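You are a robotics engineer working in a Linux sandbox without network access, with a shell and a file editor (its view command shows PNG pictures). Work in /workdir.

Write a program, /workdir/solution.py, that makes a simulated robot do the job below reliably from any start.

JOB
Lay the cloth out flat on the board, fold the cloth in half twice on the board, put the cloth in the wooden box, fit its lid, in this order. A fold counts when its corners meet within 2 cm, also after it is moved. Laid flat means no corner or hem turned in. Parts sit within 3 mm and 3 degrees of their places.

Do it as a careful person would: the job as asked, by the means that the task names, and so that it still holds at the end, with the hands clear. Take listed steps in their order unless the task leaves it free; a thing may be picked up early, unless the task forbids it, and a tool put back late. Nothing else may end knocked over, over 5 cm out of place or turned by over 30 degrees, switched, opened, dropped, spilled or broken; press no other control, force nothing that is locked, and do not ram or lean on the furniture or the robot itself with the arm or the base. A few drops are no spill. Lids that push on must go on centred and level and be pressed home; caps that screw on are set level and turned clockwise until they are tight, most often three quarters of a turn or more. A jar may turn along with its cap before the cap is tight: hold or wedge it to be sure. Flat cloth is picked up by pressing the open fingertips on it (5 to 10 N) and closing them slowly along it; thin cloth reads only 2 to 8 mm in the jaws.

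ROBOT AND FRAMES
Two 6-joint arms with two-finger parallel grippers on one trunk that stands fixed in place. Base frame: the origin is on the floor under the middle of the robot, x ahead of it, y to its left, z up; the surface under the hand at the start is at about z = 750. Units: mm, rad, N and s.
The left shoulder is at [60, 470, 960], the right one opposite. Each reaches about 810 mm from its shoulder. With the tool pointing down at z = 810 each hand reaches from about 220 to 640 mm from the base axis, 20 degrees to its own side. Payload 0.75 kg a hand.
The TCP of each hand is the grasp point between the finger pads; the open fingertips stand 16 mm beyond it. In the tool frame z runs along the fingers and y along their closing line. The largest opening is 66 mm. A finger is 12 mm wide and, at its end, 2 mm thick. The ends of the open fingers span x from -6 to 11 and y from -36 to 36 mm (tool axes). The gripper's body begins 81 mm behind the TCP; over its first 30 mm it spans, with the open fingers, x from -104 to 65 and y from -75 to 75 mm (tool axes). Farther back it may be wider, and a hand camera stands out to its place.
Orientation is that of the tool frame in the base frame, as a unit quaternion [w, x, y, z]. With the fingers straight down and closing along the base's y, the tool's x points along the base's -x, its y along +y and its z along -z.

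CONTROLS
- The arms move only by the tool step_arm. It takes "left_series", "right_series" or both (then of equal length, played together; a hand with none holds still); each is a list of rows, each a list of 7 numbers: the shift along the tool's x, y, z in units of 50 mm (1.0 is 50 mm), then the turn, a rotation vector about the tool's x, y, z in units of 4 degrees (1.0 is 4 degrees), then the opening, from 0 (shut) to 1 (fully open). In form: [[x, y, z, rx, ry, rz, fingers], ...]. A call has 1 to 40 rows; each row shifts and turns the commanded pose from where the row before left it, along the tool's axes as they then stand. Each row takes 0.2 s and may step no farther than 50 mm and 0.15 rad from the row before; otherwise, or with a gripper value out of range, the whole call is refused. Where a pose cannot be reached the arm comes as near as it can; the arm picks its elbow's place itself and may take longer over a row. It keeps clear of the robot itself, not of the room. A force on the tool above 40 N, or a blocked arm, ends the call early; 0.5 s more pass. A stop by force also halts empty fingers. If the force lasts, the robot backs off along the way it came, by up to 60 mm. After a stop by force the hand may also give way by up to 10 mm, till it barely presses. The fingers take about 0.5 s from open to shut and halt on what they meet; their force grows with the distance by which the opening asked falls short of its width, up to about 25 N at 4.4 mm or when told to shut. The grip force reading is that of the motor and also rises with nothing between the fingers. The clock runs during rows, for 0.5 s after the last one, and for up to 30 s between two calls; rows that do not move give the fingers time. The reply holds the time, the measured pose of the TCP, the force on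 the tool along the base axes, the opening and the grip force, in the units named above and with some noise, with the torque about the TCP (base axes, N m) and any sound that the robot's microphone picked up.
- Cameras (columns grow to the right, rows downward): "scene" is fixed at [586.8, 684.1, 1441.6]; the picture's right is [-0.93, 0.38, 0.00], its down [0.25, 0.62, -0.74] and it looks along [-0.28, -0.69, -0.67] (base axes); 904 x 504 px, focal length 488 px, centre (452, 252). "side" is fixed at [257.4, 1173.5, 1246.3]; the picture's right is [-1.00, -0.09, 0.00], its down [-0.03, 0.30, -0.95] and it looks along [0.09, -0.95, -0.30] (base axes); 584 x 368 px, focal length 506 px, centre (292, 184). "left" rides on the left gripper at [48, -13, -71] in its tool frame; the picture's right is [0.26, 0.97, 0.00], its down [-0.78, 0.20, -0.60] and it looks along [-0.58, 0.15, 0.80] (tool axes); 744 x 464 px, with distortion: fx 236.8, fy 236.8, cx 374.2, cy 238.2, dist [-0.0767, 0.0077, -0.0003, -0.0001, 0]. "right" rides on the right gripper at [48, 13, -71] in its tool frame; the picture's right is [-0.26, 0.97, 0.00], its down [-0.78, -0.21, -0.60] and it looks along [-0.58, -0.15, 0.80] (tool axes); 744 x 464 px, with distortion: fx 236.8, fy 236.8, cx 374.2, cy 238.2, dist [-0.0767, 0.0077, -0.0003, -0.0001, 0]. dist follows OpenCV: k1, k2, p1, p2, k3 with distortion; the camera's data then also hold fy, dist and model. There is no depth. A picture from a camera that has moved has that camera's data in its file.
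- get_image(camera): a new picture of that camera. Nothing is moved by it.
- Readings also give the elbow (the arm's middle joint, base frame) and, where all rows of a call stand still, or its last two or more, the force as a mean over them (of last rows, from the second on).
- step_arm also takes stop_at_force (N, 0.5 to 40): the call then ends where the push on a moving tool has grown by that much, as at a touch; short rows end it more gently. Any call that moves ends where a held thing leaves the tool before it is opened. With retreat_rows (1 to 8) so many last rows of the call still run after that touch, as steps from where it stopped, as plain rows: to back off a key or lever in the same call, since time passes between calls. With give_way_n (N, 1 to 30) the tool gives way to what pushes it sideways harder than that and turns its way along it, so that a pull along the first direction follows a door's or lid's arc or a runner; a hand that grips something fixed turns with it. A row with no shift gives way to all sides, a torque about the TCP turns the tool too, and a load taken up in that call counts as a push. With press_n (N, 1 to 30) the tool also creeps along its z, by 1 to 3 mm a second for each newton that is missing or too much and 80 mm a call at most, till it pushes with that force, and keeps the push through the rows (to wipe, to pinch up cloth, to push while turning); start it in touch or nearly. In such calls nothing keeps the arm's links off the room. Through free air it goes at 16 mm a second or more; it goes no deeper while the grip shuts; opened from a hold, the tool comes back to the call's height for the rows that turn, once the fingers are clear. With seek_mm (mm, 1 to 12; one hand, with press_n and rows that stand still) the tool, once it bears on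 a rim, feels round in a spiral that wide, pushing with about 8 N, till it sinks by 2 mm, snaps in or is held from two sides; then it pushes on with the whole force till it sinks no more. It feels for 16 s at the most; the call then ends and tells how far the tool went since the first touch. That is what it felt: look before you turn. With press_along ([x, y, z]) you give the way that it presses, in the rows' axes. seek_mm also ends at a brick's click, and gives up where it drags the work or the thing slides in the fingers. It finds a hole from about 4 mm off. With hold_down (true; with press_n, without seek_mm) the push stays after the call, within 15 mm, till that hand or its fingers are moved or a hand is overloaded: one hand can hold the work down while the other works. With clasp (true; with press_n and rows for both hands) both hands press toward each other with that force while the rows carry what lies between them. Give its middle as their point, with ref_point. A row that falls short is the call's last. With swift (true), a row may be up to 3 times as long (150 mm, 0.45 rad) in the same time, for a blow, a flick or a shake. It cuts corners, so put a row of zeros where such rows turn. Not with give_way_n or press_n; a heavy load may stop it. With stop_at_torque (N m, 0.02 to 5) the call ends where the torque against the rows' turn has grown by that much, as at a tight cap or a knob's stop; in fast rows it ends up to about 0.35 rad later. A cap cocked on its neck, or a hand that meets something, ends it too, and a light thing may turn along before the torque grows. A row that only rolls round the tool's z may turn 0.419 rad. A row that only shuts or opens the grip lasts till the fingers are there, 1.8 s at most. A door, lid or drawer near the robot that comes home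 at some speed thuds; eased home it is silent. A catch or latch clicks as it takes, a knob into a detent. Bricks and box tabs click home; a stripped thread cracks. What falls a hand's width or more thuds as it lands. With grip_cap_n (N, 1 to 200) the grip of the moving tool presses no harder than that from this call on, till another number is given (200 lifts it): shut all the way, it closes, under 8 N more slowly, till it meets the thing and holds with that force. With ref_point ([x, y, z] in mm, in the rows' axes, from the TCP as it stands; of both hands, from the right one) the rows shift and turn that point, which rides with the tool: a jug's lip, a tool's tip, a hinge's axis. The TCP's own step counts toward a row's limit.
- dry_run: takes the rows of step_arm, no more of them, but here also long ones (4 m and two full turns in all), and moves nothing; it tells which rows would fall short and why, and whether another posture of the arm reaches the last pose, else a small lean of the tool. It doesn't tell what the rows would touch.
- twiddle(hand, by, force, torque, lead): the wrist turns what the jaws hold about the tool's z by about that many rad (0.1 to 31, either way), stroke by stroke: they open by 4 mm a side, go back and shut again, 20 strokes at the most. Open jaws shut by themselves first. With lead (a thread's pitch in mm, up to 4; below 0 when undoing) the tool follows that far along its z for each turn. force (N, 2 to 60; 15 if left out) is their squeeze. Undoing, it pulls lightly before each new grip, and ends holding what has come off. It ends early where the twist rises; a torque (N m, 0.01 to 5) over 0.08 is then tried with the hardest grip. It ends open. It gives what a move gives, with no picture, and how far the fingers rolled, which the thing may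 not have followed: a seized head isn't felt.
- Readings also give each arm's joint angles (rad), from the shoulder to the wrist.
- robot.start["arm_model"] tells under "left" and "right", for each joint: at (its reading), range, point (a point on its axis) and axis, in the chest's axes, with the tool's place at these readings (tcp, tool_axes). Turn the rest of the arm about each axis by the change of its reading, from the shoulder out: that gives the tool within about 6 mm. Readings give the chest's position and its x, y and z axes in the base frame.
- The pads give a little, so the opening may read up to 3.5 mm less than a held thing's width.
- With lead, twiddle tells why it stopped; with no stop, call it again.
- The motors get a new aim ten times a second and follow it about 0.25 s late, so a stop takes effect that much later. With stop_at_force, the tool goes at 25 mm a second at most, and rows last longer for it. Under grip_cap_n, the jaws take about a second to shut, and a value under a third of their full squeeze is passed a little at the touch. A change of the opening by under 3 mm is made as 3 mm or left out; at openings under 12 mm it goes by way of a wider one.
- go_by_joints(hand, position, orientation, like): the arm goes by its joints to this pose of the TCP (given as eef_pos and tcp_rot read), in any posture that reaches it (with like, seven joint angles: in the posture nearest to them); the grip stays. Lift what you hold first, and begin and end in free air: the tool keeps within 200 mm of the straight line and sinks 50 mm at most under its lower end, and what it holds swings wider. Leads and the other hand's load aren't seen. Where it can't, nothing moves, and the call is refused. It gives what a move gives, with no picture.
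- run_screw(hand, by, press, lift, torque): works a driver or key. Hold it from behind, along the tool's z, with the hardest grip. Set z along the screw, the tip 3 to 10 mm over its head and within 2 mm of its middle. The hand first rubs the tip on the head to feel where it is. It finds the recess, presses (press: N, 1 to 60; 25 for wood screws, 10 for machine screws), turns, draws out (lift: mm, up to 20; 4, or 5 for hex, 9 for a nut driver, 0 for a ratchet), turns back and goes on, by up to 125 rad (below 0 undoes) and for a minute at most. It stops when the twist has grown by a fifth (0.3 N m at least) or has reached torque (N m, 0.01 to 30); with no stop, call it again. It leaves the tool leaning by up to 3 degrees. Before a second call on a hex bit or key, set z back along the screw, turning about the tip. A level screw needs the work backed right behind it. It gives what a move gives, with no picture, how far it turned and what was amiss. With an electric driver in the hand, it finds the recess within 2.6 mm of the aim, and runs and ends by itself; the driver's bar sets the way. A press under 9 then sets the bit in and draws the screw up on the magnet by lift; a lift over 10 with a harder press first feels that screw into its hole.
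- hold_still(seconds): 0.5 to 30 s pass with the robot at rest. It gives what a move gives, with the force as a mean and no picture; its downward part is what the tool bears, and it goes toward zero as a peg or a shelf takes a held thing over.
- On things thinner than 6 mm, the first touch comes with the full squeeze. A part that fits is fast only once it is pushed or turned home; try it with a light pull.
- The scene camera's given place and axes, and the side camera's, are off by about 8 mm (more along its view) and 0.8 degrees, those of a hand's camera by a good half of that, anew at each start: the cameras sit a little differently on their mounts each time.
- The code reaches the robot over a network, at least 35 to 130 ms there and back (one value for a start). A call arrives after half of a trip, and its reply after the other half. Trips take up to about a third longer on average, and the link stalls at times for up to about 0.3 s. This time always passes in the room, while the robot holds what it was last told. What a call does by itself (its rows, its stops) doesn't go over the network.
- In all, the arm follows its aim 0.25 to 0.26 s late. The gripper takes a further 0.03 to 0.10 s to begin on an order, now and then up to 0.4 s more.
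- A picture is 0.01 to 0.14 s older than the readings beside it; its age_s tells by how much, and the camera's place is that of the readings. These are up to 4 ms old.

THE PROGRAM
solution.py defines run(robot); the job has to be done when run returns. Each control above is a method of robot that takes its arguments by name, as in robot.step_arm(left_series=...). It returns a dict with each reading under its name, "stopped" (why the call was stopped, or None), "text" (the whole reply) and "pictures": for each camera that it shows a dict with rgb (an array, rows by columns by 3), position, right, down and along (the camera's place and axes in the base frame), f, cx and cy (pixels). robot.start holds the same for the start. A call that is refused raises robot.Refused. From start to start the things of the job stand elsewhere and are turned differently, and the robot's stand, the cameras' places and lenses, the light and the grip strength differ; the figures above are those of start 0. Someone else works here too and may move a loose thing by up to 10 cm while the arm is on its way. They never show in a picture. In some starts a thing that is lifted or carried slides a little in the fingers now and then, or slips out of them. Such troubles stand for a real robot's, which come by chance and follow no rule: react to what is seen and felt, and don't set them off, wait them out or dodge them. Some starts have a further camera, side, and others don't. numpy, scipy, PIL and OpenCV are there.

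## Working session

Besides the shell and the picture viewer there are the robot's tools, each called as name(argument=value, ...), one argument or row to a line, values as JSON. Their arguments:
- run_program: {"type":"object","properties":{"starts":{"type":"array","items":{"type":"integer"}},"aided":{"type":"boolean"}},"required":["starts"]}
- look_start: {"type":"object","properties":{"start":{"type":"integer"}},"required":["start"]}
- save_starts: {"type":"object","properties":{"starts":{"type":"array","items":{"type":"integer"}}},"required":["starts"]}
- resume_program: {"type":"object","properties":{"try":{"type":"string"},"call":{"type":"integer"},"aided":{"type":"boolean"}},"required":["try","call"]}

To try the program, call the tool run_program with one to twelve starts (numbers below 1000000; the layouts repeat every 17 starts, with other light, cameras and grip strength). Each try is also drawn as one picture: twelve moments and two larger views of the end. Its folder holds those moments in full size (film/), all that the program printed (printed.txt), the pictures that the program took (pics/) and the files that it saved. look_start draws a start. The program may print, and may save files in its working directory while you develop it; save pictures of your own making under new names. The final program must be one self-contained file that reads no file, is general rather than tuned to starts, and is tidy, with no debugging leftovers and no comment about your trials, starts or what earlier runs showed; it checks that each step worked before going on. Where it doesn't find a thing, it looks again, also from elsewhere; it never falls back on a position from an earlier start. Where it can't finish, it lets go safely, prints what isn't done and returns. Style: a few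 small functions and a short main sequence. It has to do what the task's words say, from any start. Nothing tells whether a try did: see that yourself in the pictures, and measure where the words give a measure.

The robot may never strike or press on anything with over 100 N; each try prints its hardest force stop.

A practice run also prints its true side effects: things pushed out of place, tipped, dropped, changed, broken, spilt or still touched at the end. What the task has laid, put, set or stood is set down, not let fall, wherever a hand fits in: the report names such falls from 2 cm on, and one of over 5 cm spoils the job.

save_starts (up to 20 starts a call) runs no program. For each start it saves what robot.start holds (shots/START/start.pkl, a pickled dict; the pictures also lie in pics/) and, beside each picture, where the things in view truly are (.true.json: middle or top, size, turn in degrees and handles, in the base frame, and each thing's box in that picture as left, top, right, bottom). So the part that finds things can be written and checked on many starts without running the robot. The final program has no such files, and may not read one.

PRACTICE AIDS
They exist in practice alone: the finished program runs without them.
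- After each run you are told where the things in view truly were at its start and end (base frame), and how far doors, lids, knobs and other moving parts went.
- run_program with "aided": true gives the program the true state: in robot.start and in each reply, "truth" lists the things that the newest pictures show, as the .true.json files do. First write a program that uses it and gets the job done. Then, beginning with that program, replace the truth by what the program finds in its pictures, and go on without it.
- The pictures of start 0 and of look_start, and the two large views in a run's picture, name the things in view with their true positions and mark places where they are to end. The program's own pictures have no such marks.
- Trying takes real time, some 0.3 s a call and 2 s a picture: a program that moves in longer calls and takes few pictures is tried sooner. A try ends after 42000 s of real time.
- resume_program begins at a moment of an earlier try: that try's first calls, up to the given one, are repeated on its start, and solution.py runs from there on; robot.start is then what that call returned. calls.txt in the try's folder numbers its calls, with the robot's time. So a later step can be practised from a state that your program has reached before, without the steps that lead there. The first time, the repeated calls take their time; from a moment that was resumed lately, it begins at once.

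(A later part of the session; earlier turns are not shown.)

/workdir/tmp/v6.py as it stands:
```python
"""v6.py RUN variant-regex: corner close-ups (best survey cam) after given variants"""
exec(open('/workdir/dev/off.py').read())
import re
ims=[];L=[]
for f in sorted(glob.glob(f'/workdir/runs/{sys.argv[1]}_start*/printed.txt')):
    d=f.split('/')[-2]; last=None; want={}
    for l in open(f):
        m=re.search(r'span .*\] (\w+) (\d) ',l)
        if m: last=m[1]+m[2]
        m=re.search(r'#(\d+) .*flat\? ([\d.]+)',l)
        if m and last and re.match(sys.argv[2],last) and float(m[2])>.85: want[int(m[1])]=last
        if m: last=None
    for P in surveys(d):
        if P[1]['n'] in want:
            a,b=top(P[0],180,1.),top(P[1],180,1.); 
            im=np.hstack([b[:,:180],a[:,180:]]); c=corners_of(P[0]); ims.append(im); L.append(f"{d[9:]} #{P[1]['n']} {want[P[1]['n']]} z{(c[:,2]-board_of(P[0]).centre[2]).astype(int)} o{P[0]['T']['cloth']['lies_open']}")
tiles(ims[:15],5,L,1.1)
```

run_program(
  starts=[0,1,2,3,5,6,8,10,12,14,15,16],
  aided=true,
)

```text
start 0: the program ran to its end; ended at 1548 s after 659 calls; force stops 0; side effects: none; picture: runs/054_start0/film.png
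truly, at the start (base frame, mm): cloth middle [456.0, 279.0, 765.0], its own corners [[426.0, 346.0, 745.0], [372.0, 281.0, 751.0], [552.0, 269.0, 745.0], [464.0, 349.0, 746.0]], 23% lying open; board top [398.0, -69.0, 750.0], turned -91.0 degrees; cloth box top [301.0, -417.0, 750.0], turned -91.0 degrees; wooden lid middle [562.0, -417.0, 766.0], turned -73.0 degrees; wooden box middle [301.0, -417.0, 767.0], turned -91.0 degrees
truly, at the end (base frame, mm): cloth middle [379.0, -36.0, 755.0], its own corners [[482.0, 129.0, 751.0], [300.0, 110.0, 762.0], [251.0, -177.0, 751.0], [499.0, -160.0, 769.0]], 68% lying open; board top [398.0, -69.0, 750.0], turned -91.0 degrees; cloth box top [301.0, -417.0, 750.0], turned -91.0 degrees; wooden lid middle [562.0, -417.0, 766.0], turned -73.0 degrees; wooden box middle [301.0, -417.0, 767.0], turned -91.0 degrees

start 1: the program ran to its end; ended at 1154 s after 519 calls; force stops 0; side effects: paste cloth is still touched; picture: runs/054_start1/film.png
truly, at the start (base frame, mm): cloth middle [465.0, 190.0, 755.0], its own corners [[426.0, 253.0, 739.0], [370.0, 185.0, 748.0], [577.0, 173.0, 739.0], [466.0, 266.0, 740.0]], 26% lying open; board top [434.0, -149.0, 744.0], turned -91.0 degrees; cloth box top [337.0, -497.0, 744.0], turned -91.0 degrees; wooden lid middle [604.0, -496.0, 760.0], turned 99.0 degrees; wooden box middle [337.0, -497.0, 760.0], turned -91.0 degrees
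truly, at the end (base frame, mm): cloth middle [410.0, -126.0, 747.0], its own corners [[313.0, -284.0, 748.0], [304.0, 22.0, 745.0], [530.0, 32.0, 753.0], [489.0, -264.0, 760.0]], 76% lying open; board top [434.0, -149.0, 744.0], turned -91.0 degrees; cloth box top [337.0, -497.0, 744.0], turned -91.0 degrees; wooden lid middle [604.0, -496.0, 760.0], turned 99.0 degrees; sage jar middle [795.0, -312.0, 785.0], turned -89.0 degrees; myrrh jar middle [803.0, 99.0, 776.0], turned -111.0 degrees; juniper jar middle [816.0, -3.0, 785.0], turned -103.0 degrees; laurel jar middle [806.0, -187.0, 776.0], turned -92.0 degrees; wooden box middle [337.0, -497.0, 760.0], turned -91.0 degrees; benzoin jar middle [822.0, -88.0, 793.0], turned -74.0 degrees; cassia jar middle [813.0, -400.0, 793.0], turned -110.0 degrees; clove jar middle [806.0, 193.0, 793.0], turned -96.0 degrees; orris jar middle [811.0, -498.0, 776.0], turned -103.0 degrees; sandal jar middle [826.0, 279.0, 785.0], turned -91.0 degrees; vetiver jar middle [809.0, -594.0, 785.0], turned -112.0 degrees

start 2: the program ran to its end; ended at 1207 s after 556 calls; force stops 0; side effects: none; picture: runs/054_start2/film.png
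truly, at the start (base frame, mm): cloth middle [427.0, 351.0, 755.0], its own corners [[405.0, 417.0, 734.0], [342.0, 364.0, 741.0], [535.0, 308.0, 734.0], [442.0, 409.0, 734.0]], 22% lying open; board top [421.0, -32.0, 739.0], turned -91.0 degrees; cloth box top [324.0, -381.0, 739.0], turned -91.0 degrees; wooden lid middle [600.0, -383.0, 755.0], turned -117.0 degrees; wooden box middle [324.0, -381.0, 755.0], turned -91.0 degrees
truly, at the end (base frame, mm): cloth middle [426.0, -11.0, 741.0], its own corners [[282.0, -175.0, 744.0], [502.0, -153.0, 742.0], [514.0, 133.0, 744.0], [295.0, 118.0, 755.0]], 85% lying open; board top [421.0, -32.0, 739.0], turned -91.0 degrees; cloth box top [324.0, -381.0, 739.0], turned -91.0 degrees; wooden lid middle [600.0, -383.0, 755.0], turned -117.0 degrees; sage jar middle [782.0, -195.0, 780.0], turned -89.0 degrees; juniper jar middle [803.0, 114.0, 780.0], turned -103.0 degrees; laurel jar middle [793.0, -69.0, 771.0], turned -91.0 degrees; myrrh jar middle [790.0, 216.0, 771.0], turned -111.0 degrees; benzoin jar middle [809.0, 29.0, 788.0], turned -74.0 degrees; cassia jar middle [800.0, -283.0, 788.0], turned -110.0 degrees; wooden box middle [324.0, -381.0, 755.0], turned -91.0 degrees; clove jar middle [792.0, 311.0, 788.0], turned -96.0 degrees; orris jar middle [798.0, -381.0, 771.0], turned -103.0 degrees; vetiver jar middle [797.0, -477.0, 780.0], turned -112.0 degrees

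start 3: the program ran to its end; ended at 1238 s after 575 calls; force stops 0; side effects: none; picture: runs/054_start3/film.png
truly, at the start (base frame, mm): cloth middle [487.0, 199.0, 766.0], its own corners [[453.0, 255.0, 745.0], [396.0, 208.0, 755.0], [607.0, 171.0, 745.0], [484.0, 267.0, 747.0]], 25% lying open; board top [454.0, -141.0, 750.0], turned -91.0 degrees; cloth box top [360.0, -490.0, 750.0], turned -91.0 degrees; wooden lid middle [607.0, -522.0, 766.0], turned 91.0 degrees; wooden box middle [360.0, -490.0, 767.0], turned -91.0 degrees
truly, at the end (base frame, mm): cloth middle [331.0, -35.0, 757.0], its own corners [[247.0, -86.0, 755.0], [270.0, -121.0, 756.0], [282.0, -126.0, 766.0], [238.0, -84.0, 758.0]], 28% lying open; board top [454.0, -141.0, 750.0], turned -91.0 degrees; cloth box top [360.0, -490.0, 750.0], turned -91.0 degrees; wooden lid middle [607.0, -522.0, 766.0], turned 91.0 degrees; wooden box middle [360.0, -490.0, 767.0], turned -91.0 degrees

start 5: the program ran to its end; ended at 1541 s after 677 calls; force stops 0; side effects: paste cloth is still touched; picture: runs/054_start5/film.png
truly, at the start (base frame, mm): cloth middle [425.0, 282.0, 755.0], its own corners [[371.0, 321.0, 740.0], [341.0, 250.0, 742.0], [534.0, 302.0, 740.0], [398.0, 356.0, 741.0]], 24% lying open; board top [431.0, -74.0, 745.0], turned -85.0 degrees; cloth box top [370.0, -430.0, 745.0], turned -85.0 degrees; wooden lid middle [656.0, -426.0, 761.0], turned 100.0 degrees; wooden box middle [370.0, -430.0, 761.0], turned -85.0 degrees
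truly, at the end (base frame, mm): cloth middle [395.0, -25.0, 751.0], its own corners [[331.0, -185.0, 746.0], [543.0, -147.0, 762.0], [502.0, 149.0, 756.0], [246.0, 66.0, 746.0]], 77% lying open; board top [431.0, -74.0, 745.0], turned -85.0 degrees; cloth box top [370.0, -430.0, 745.0], turned -85.0 degrees; wooden lid middle [656.0, -426.0, 761.0], turned 100.0 degrees; wooden box middle [370.0, -430.0, 761.0], turned -85.0 degrees

start 6: the program ran to its end; ended at 1501 s after 699 calls; force stops 0; side effects: none; picture: runs/054_start6/film.png
truly, at the start (base frame, mm): cloth middle [356.0, 301.0, 768.0], its own corners [[333.0, 369.0, 747.0], [271.0, 315.0, 758.0], [458.0, 265.0, 748.0], [373.0, 369.0, 750.0]], 23% lying open; board top [438.0, -94.0, 752.0], turned -84.0 degrees; cloth box top [384.0, -452.0, 752.0], turned -84.0 degrees; wooden lid middle [663.0, -409.0, 768.0], turned -90.0 degrees; wooden box middle [384.0, -452.0, 769.0], turned -84.0 degrees
truly, at the end (base frame, mm): cloth middle [404.0, -46.0, 756.0], its own corners [[507.0, 142.0, 749.0], [585.0, -154.0, 766.0], [295.0, -233.0, 753.0], [249.0, 70.0, 756.0]], 90% lying open; board top [438.0, -94.0, 752.0], turned -84.0 degrees; cloth box top [384.0, -452.0, 752.0], turned -84.0 degrees; wooden lid middle [663.0, -409.0, 768.0], turned -90.0 degrees; wooden box middle [384.0, -452.0, 769.0], turned -84.0 degrees

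start 8: the program ran to its end; ended at 1460 s after 661 calls; force stops 0; side effects: none; picture: runs/054_start8/film.png
truly, at the start (base frame, mm): cloth middle [284.0, 316.0, 748.0], its own corners [[249.0, 375.0, 731.0], [190.0, 322.0, 741.0], [388.0, 297.0, 731.0], [300.0, 395.0, 731.0]], 23% lying open; board top [380.0, -14.0, 736.0], turned -86.0 degrees; cloth box top [314.0, -369.0, 736.0], turned -86.0 degrees; wooden lid middle [559.0, -381.0, 752.0], turned 7.0 degrees; wooden box middle [314.0, -369.0, 753.0], turned -86.0 degrees
truly, at the end (base frame, mm): cloth middle [398.0, -17.0, 742.0], its own corners [[539.0, -178.0, 751.0], [540.0, 133.0, 742.0], [250.0, 127.0, 747.0], [283.0, -154.0, 748.0]], 84% lying open; board top [380.0, -14.0, 736.0], turned -86.0 degrees; cloth box top [314.0, -369.0, 736.0], turned -86.0 degrees; wooden lid middle [559.0, -381.0, 752.0], turned 7.0 degrees; wooden box middle [314.0, -369.0, 753.0], turned -86.0 degrees

start 10: the program ran to its end; ended at 493 s after 235 calls; force stops 0; side effects: none; picture: runs/054_start10/film.png
truly, at the start (base frame, mm): cloth middle [356.0, 313.0, 757.0], its own corners [[331.0, 371.0, 740.0], [261.0, 323.0, 743.0], [468.0, 276.0, 736.0], [366.0, 385.0, 741.0]], 25% lying open; board top [402.0, -34.0, 741.0], turned -83.0 degrees; cloth box top [355.0, -392.0, 741.0], turned -83.0 degrees; wooden lid middle [625.0, -348.0, 757.0], turned -75.0 degrees; wooden box middle [355.0, -392.0, 758.0], turned -83.0 degrees
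truly, at the end (base frame, mm): cloth middle [409.0, -12.0, 743.0], its own corners [[272.0, -184.0, 742.0], [580.0, -140.0, 746.0], [547.0, 159.0, 756.0], [237.0, 125.0, 748.0]], 98% lying open; board top [402.0, -34.0, 741.0], turned -83.0 degrees; cloth box top [355.0, -392.0, 741.0], turned -83.0 degrees; wooden lid middle [625.0, -348.0, 757.0], turned -75.0 degrees; wooden box middle [355.0, -392.0, 758.0], turned -83.0 degrees

start 12: the program ran to its end; ended at 1626 s after 715 calls; force stops 0; side effects: none; picture: runs/054_start12/film.png
truly, at the start (base frame, mm): cloth middle [323.0, 285.0, 763.0], its own corners [[262.0, 338.0, 743.0], [244.0, 256.0, 755.0], [429.0, 312.0, 743.0], [314.0, 359.0, 743.0]], 22% lying open; board top [395.0, -81.0, 748.0], turned -85.0 degrees; cloth box top [337.0, -438.0, 748.0], turned -85.0 degrees; wooden lid middle [592.0, -428.0, 764.0], turned 179.0 degrees; wooden box middle [337.0, -438.0, 765.0], turned -85.0 degrees
truly, at the end (base frame, mm): cloth middle [436.0, -56.0, 752.0], its own corners [[521.0, 109.0, 753.0], [543.0, -180.0, 752.0], [339.0, -223.0, 760.0], [317.0, 82.0, 749.0]], 73% lying open; board top [395.0, -81.0, 748.0], turned -85.0 degrees; cloth box top [337.0, -438.0, 748.0], turned -85.0 degrees; wooden lid middle [592.0, -428.0, 764.0], turned 179.0 degrees; sage jar middle [772.0, -203.0, 789.0], turned -82.0 degrees; juniper jar middle [758.0, 106.0, 789.0], turned -97.0 degrees; laurel jar middle [768.0, -78.0, 780.0], turned -85.0 degrees; myrrh jar middle [735.0, 206.0, 780.0], turned -105.0 degrees; benzoin jar middle [773.0, 22.0, 797.0], turned -67.0 degrees; cassia jar middle [799.0, -289.0, 797.0], turned -104.0 degrees; clove jar middle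 [726.0, 300.0, 797.0], turned -90.0 degrees; orris jar middle [808.0, -387.0, 780.0], turned -97.0 degrees; wooden box middle [337.0, -438.0, 765.0], turned -85.0 degrees; sandal jar middle [737.0, 387.0, 789.0], turned -84.0 degrees; vetiver jar middle [817.0, -483.0, 789.0], turned -106.0 degrees

start 14: the program ran to its end; ended at 288 s after 141 calls; force stops 0; side effects: none; picture: runs/054_start14/film.png
truly, at the start (base frame, mm): cloth middle [447.0, 299.0, 765.0], its own corners [[394.0, 377.0, 748.0], [351.0, 290.0, 754.0], [552.0, 300.0, 748.0], [452.0, 386.0, 749.0]], 26% lying open; board top [450.0, -93.0, 754.0], turned -93.0 degrees; cloth box top [342.0, -438.0, 754.0], turned -93.0 degrees; wooden lid middle [626.0, -522.0, 770.0], turned -92.0 degrees; wooden box middle [342.0, -438.0, 770.0], turned -93.0 degrees
truly, at the end (base frame, mm): cloth middle [410.0, -68.0, 755.0], its own corners [[264.0, 95.0, 758.0], [574.0, 82.0, 755.0], [560.0, -223.0, 770.0], [252.0, -220.0, 764.0]], 98% lying open; board top [450.0, -93.0, 754.0], turned -93.0 degrees; cloth box top [342.0, -438.0, 754.0], turned -93.0 degrees; wooden lid middle [626.0, -522.0, 770.0], turned -92.0 degrees; wooden box middle [342.0, -438.0, 770.0], turned -93.0 degrees

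start 15: the program ran to its end; ended at 602 s after 291 calls; force stops 1, the hardest at 40 N; side effects: paste cloth is still touched; picture: runs/054_start15/film.png
truly, at the start (base frame, mm): cloth middle [402.0, 184.0, 750.0], its own corners [[368.0, 258.0, 733.0], [312.0, 191.0, 742.0], [514.0, 163.0, 733.0], [408.0, 263.0, 734.0]], 25% lying open; board top [374.0, -134.0, 738.0], turned -94.0 degrees; cloth box top [258.0, -473.0, 738.0], turned -94.0 degrees; wooden lid middle [501.0, -542.0, 754.0], turned -176.0 degrees; wooden box middle [258.0, -473.0, 755.0], turned -94.0 degrees
truly, at the end (base frame, mm): cloth middle [334.0, -26.0, 744.0], its own corners [[270.0, -93.0, 763.0], [260.0, -91.0, 759.0], [263.0, -105.0, 750.0], [267.0, -107.0, 750.0]], 26% lying open; board top [374.0, -134.0, 738.0], turned -94.0 degrees; wooden lid middle [501.0, -542.0, 754.0], turned -176.0 degrees; wooden box middle [258.0, -473.0, 755.0], turned -94.0 degrees

start 16: the program ran to its end; ended at 1683 s after 729 calls; force stops 0; side effects: none; picture: runs/054_start16/film.png
truly, at the start (base frame, mm): cloth middle [297.0, 347.0, 752.0], its own corners [[270.0, 459.0, 736.0], [210.0, 374.0, 743.0], [396.0, 288.0, 736.0], [329.0, 430.0, 736.0]], 28% lying open; board top [384.0, -1.0, 741.0], turned -84.0 degrees; cloth box top [331.0, -359.0, 741.0], turned -84.0 degrees; wooden lid middle [613.0, -424.0, 757.0], turned -168.0 degrees; wooden box middle [331.0, -359.0, 757.0], turned -84.0 degrees
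truly, at the end (base frame, mm): cloth middle [416.0, 2.0, 744.0], its own corners [[277.0, 143.0, 742.0], [305.0, -151.0, 742.0], [533.0, -131.0, 747.0], [499.0, 148.0, 767.0]], 81% lying open; board top [384.0, -1.0, 741.0], turned -84.0 degrees; cloth box top [331.0, -359.0, 741.0], turned -84.0 degrees; wooden lid middle [613.0, -424.0, 757.0], turned -168.0 degrees; sage jar middle [763.0, -117.0, 782.0], turned -81.0 degrees; juniper jar middle [744.0, 192.0, 782.0], turned -96.0 degrees; myrrh jar middle [719.0, 291.0, 773.0], turned -104.0 degrees; benzoin jar middle [761.0, 108.0, 790.0], turned -66.0 degrees; laurel jar middle [757.0, 8.0, 773.0], turned -84.0 degrees; cassia jar middle [791.0, -202.0, 790.0], turned -103.0 degrees; clove jar middle [709.0, 385.0, 790.0], turned -89.0 degrees; wooden box middle [331.0, -359.0, 757.0], turned -84.0 degrees; orris jar middle [802.0, -300.0, 773.0], turned -96.0 degrees; sandal jar middle [718.0, 472.0, 782.0], turned -83.0 degrees; vetiver jar middle [812.0, -396.0, 782.0], turned -105.0 degrees
```

```bash
cd /workdir; ./pf 054 | sed 's/Traceback (most recent call last)://' | cut -c1-900
```

```text
0 | .23 | .21 | .3 !lost | .2 | .4 !miss | .39 Ao>335 | .49 !lost | .24 | .37 !miss | .36 Ao>403 | .45 Ao<255 | .42 As<214 | .37 As<214 | .41 | .49 Ao>269 | .8 Sm4 | .81 go>247 | .67 !miss | .62 Ao<265 | .58 Ao>339 | .43 As<262 | .79 Sm4 | .83 fo<213 | .62 Ao>179 | .63 As<233 | .76 | .4 Ao<403 | .48 As>248 | .75 As<274 | .86 Sm4 | .9 fo<244 | .77 Sm2 | .8 co>245 | .79 Sm4 | .82 co>242 | .8 Sm2 | .85 co>241 | .81 Sm2 | .83 go>254
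1 | .26 | .39 Ao<392 | .46 Ao>271 | .93 Sm2 | .96 | .28 | .25 | .4 Ao>233 | .82 Sm4 | .88 fo>237 | .81 Sm4 | .84 fo>256 | .85 Sm2 | .85 go<278 | .85 Sm2 | .9 fo<247 | .85 Sm4 | .86 go>271 | .87 Sm4 | .9 go>279 | .86 Sm4 | .9 fo<260 | .75 Ao<255 | .87 Sm2 | .92 fo>256 | .82 Sm4 | .85 co>255 | .98 Sm4 | .97 go<278 | .96 Sm2 | .99 go<259 | .87 Sm4 | .88 go<276
2 | .22 | .36 Ao<241 | .63 Ao>236 !lost | .29 | .49 Ao>286 | .62 Ao<277 | .96 Sm2 | .97 | .26 | .25 | .37 Ao>232 | .39 As<257 | .66 Ao>281 | .79 Sm4 | .84 fo>261 | .78 Sm2 | .81 go>271 | .97 Sm2 | .99 fo<260 | .84 Sm4 | .86 go>268 | .76 Ao>251 | .82 Sm4 | .91 co>257 | .95 Sm4 | .98 co<262 | .98 Sm2 | 1.0 go<272 | .99 Sm4 | .99 go>270 | .98 Sm2 | .99 co<262 | .98 Sm4 | 1.0 fo<260
3 | .25 | .4 Ao<403 | .48 As>277 | .89 Sm2 | .91 fo>224 | .63 As>317 | .44 As<269 | .75 | .51 Ao<322 | .66 Ao>259 | .8 Sm4 | .81 go<266 | .71 As<210 | .67 As<216 | .58 | .28 Ao<378 | .6 As>229 | .76 !lost | .27 | .3 | .45 Ao<320 | .72 Ao>249 | .89 Sm2 | .94 fo<257 | .83 Sm4 | .85 go<271 | .97 Sm4 | .97 !the fold is not true
5 | .24 | .26 !lost | .31 Ao>256 | .42 As<179 | .57 As<362 | .43 Ao>257 | .87 Sm4 | .95 fo<248 | .82 Sm4 | .82 fo<262 | .85 Sm2 | .86 fo<258 | .85 Sm4 | .9 go<275 | .99 Sm4 | .99 go>273 | .89 Sm4 | .98 fo<258 | .74 As<178 | .65 As<231 | .63 | .45 Ao>404 | .49 As<261 | .82 Sm2 | .86 go<248 | .74 Ao<211 | .89 Sm2 | .94 co>256 | .94 Sm4 | .96 go<263 | .88 Sm4 | .98 fo>258 | .76 Ao>266 | .91 Sm4 | .95 go<272 | .9 Sm4 | .9 fo>255 | .72 As<272 | .9 Sm4 | .94 go<264 | .78 Ao<265 | .84 Sm4 | .9 co<263 | .84 Sm2 | .89 fo<254 | .73 As<222 | .73 As<251
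6 | .23 | .4 Ao>389 | .47 Ao<269 | .89 Sm4 | .87 go<272 | .83 Sm4 | .85 go<281 | .84 Sm4 | .94 co<263 | .91 Sm4 | .93 fo<263 | .81 Sm4 | .82 go<281 | .87 Sm2 | .94 fo<262 | .76 Ao<286 | .84 Sm4 | .88 go<274 | .74 Ao<278 | .86 Sm2 | .89 fo<264 | .69 Ao<287 | .85 Sm4 | .88 go<280 | .74 Ao<285 | .87 Sm2 | .9 fo<260 | .69 Ao<287 | .88 Sm2 | .89 go<278 | .75 Ao<287 | .86 Sm4 | .9 co<263 | .89 Sm4 | .9 fo<264 | .68 Ao<287 | .88 Sm2 | .88 go<273 | .75 Ao<282 | .86 Sm2 | .89 go<271 | .74 Ao<285 | .87 Sm2 | .87 co<257 | .85 Sm2 | .86 fo<261 | .69 Ao<293 | .87 Sm2 | .88 fo<264 | .72 Ao<284
8 | .23 | .25 | .25 !miss | .24 | .46 Ao>258 | .77 As<306 | .65 As>258 | .81 Sm2 | .9 fo<237 | .73 Ao<222 | .79 Ao>254 | .92 Sm2 | .95 co<258 | .94 Sm2 | .96 go>266 | .96 Sm2 | .97 !miss | .42 As>371 | .44 Ao<207 | .76 As<243 | .76 As<230 | .76 As<250 | .78 | .35 Ao>249 | .56 As<256 | .88 Sm2 | .93 fo<250 | .81 Sm4 | .82 fo>238 | .87 Sm4 | .93 co<233 | .89 Sm4 | .9 co<233 | .87 Sm4 | .89 go<239 | .83 Sm4 | .83 go>248 | .8 Sm2 | .88 go<253 | .76 Ao<243
10 | .25 | .28 | .31 Ao<393 | .45 As>251 | .5 Ao<400 | .47 Ao>242 | .43 | .43 Ao>272 | .85 Sm2 | .9 co<262 | .91 Sm4 | .9 go<263 | .98 Sm4 | .98 !the edge of the cloth is out of reach | .98 Sm4 | .98 !the edge of the cloth is out of reach
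12 | .22 | .21 | .36 Ao<278 | .83 Sm2 | .83 fo<245 | .8 Sm4 | .81 fo<260 | .83 Sm2 | .85 go<279 | .9 Sm4 | .9 go<276 | .91 Sm4 | .92 go<281 | .92 Sm4 | .92 go<279 | .91 Sm2 | .91 fo<266 | .78 Sm4 | .81 go>273 | .86 Sm4 | .89 go<259 | .84 Sm2 | .85 fo<257 | .76 Ao<283 | .82 Sm4 | .86 fo<263 | .68 Ao<286 | .87 Sm4 | .88 fo<264 | .61 Ao<276 | .82 Sm4 | .84 fo<262 | .63 Ao<266 | .83 Sm4 | .89 go>277 | .96 Sm2 | .97 fo<260 | .81 Sm2 | .85 fo<263 | .81 Sm2 | .84 fo<265 | .79 Sm2 | .82 go<280 | .79 Sm2 | .82 fo<264 | .68 Ao<256 | .86 Sm2 | .9 go<278 | .79 Sm2 | .85 go<276 | .85 Sm4 | .83 fo>264 | .87 Sm2 | .94 fo<258 | .8 Sm2 | .83 go<274
14 | .26 | .38 As>330 | .54 As<321 | .7 As>256 | .91 Sm2 | .96 co>251 | .98 Sm4 | .98 !the edge of the cloth is out of reach | .98 Sm2 | .98 !the edge of the cloth is out of reach
15 | .25 | .43 !miss | .43 Ao>229 | .48 As>274 | .86 Sm2 | .88 go<274 | .99 Sm2 | 1.0 !the edge of the cloth is out of reach | 1.0 Sm2 | 1.0 fo<260 | .86 Sm4 | .88 co<261 | 1.0 Sm4 | 1.0 go>265 | .99 Sm4 | .99 !stopped in row 25 (left hand): the force
16 | .28 | .29 !miss | .29 Ao<264 | .22 Ao<401 | .42 !going on from the pose as read: it found Ao>251 | .73 As<190 | .55 As<270 | .93 Sm4 | .96 go<260 | .9 Sm2 | .98 co>241 | .95 Sm4 | .97 fo<261 | .77 Sm2 | .82 co<244 | .96 Sm4 | .97 fo>233 | .83 Sm4 | .93 fo<213 | .77 Sm4 | .81 go<259 | .9 Sm2 | .98 go<273 | .98 Sm2 | 1.0 !lost | .35 | .41 Ao>281 | .73 As<221 | .79 Sm2 | .91 go<227 | .94 Sm4 | .97 fo>238 | .77 Ao>254 | .8 Sm4 | .84 fo<195 | .8 Sm4 | .84 fo<248 | .71 Ao<232 | .78 As<241 | .81 Sm4 | .87 go<230 | .87 Sm4 | .89 co>245 | .88 Sm4 | .91 go<267 | .86 Sm4 | .86 go>277 | .9 Sm2 | .92 co<247 | .9 Sm2 | .94 go<269
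```

```bash
cd /workdir; python3 tmp/v6.py 054 go
```

```text
(no output)
```

View /workdir/tmp/a.png

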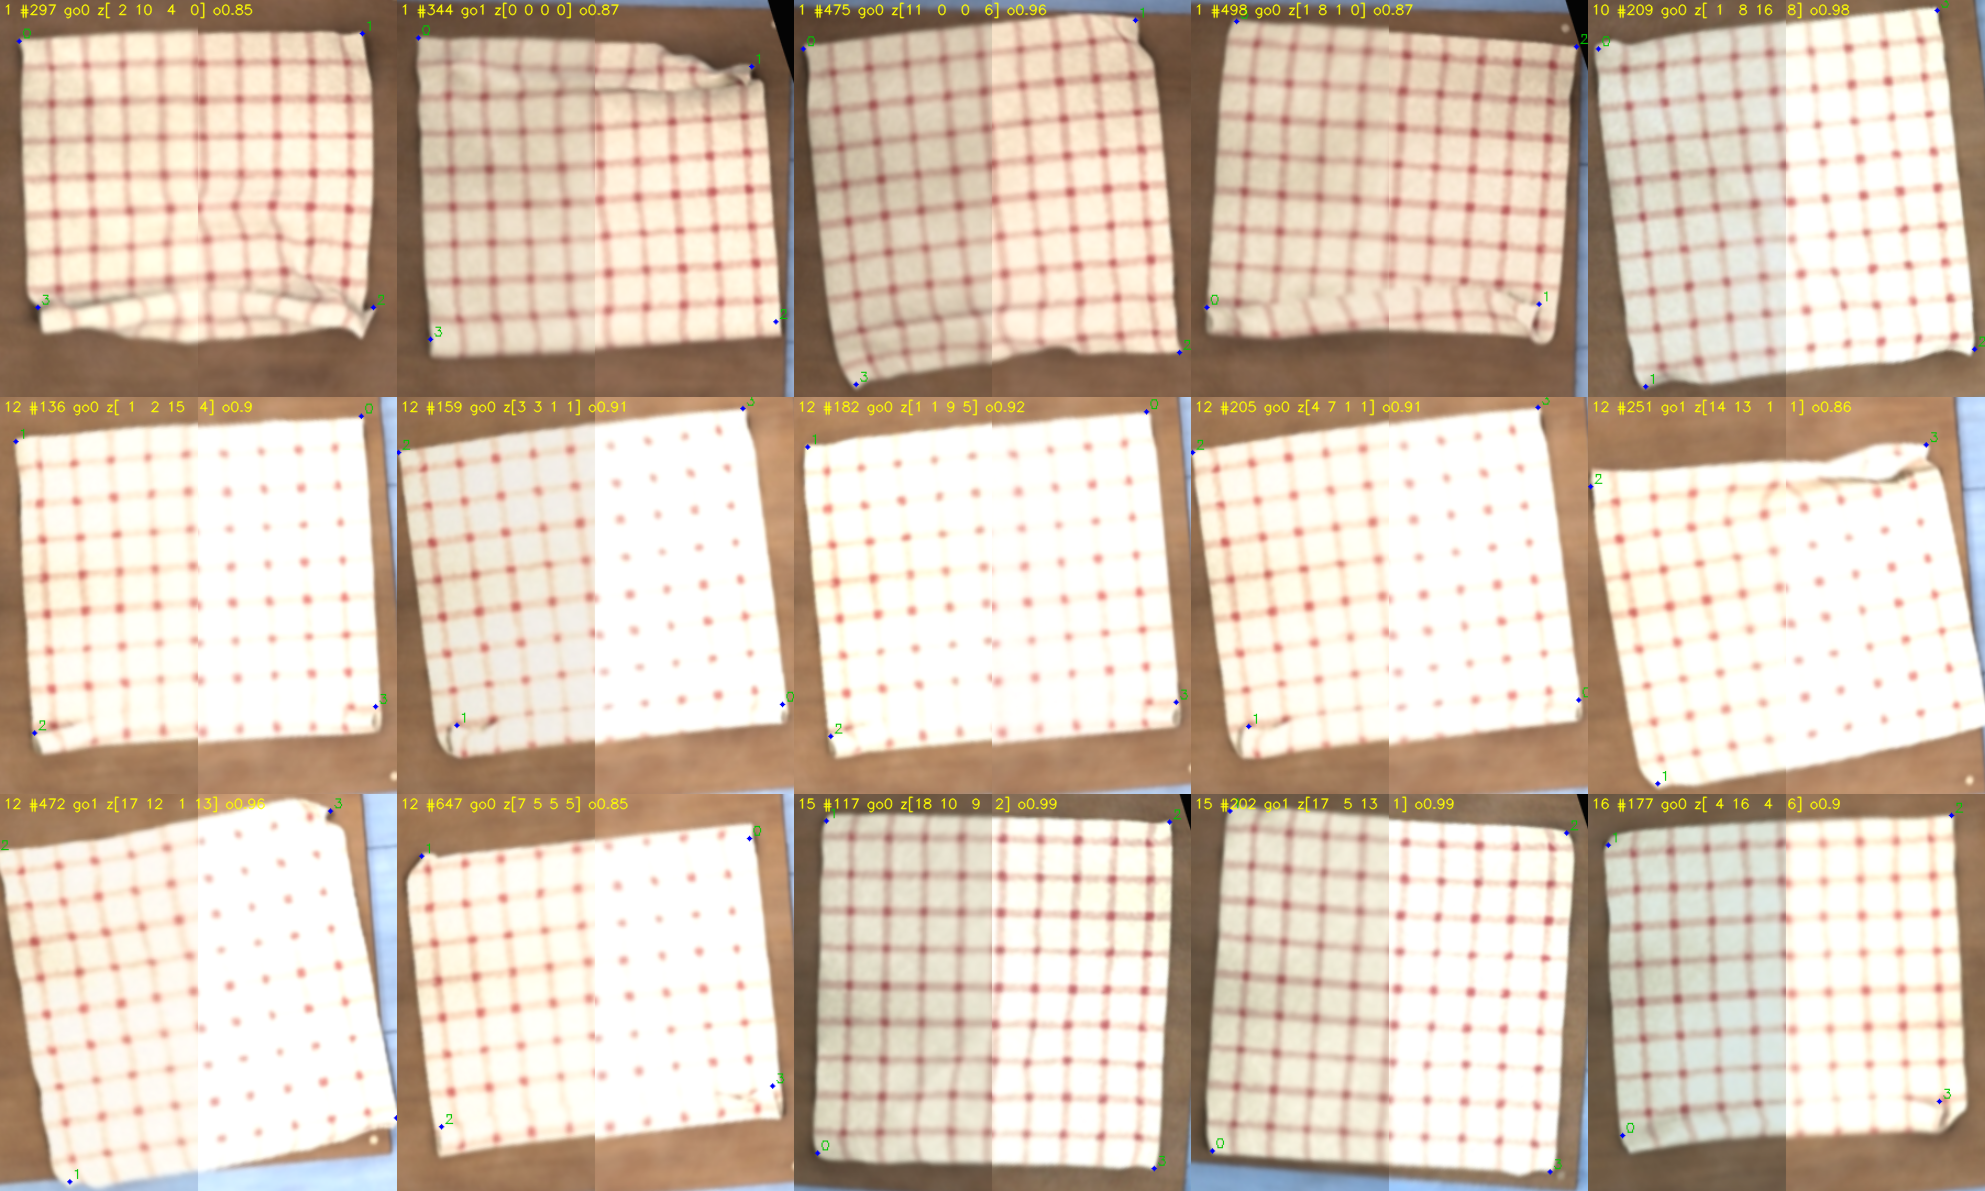

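```bash
cd /workdir && wc -l src/*.py
```

```text
   82 src/a_head.py
  130 src/b_arm.py
  131 src/c_view.py
  156 src/d_rig.py
  103 src/e_sight.py
  233 src/f_cloth.py
   90 src/g_fold.py
  107 src/h_box.py
   50 src/i_main.py
 1082 total
```

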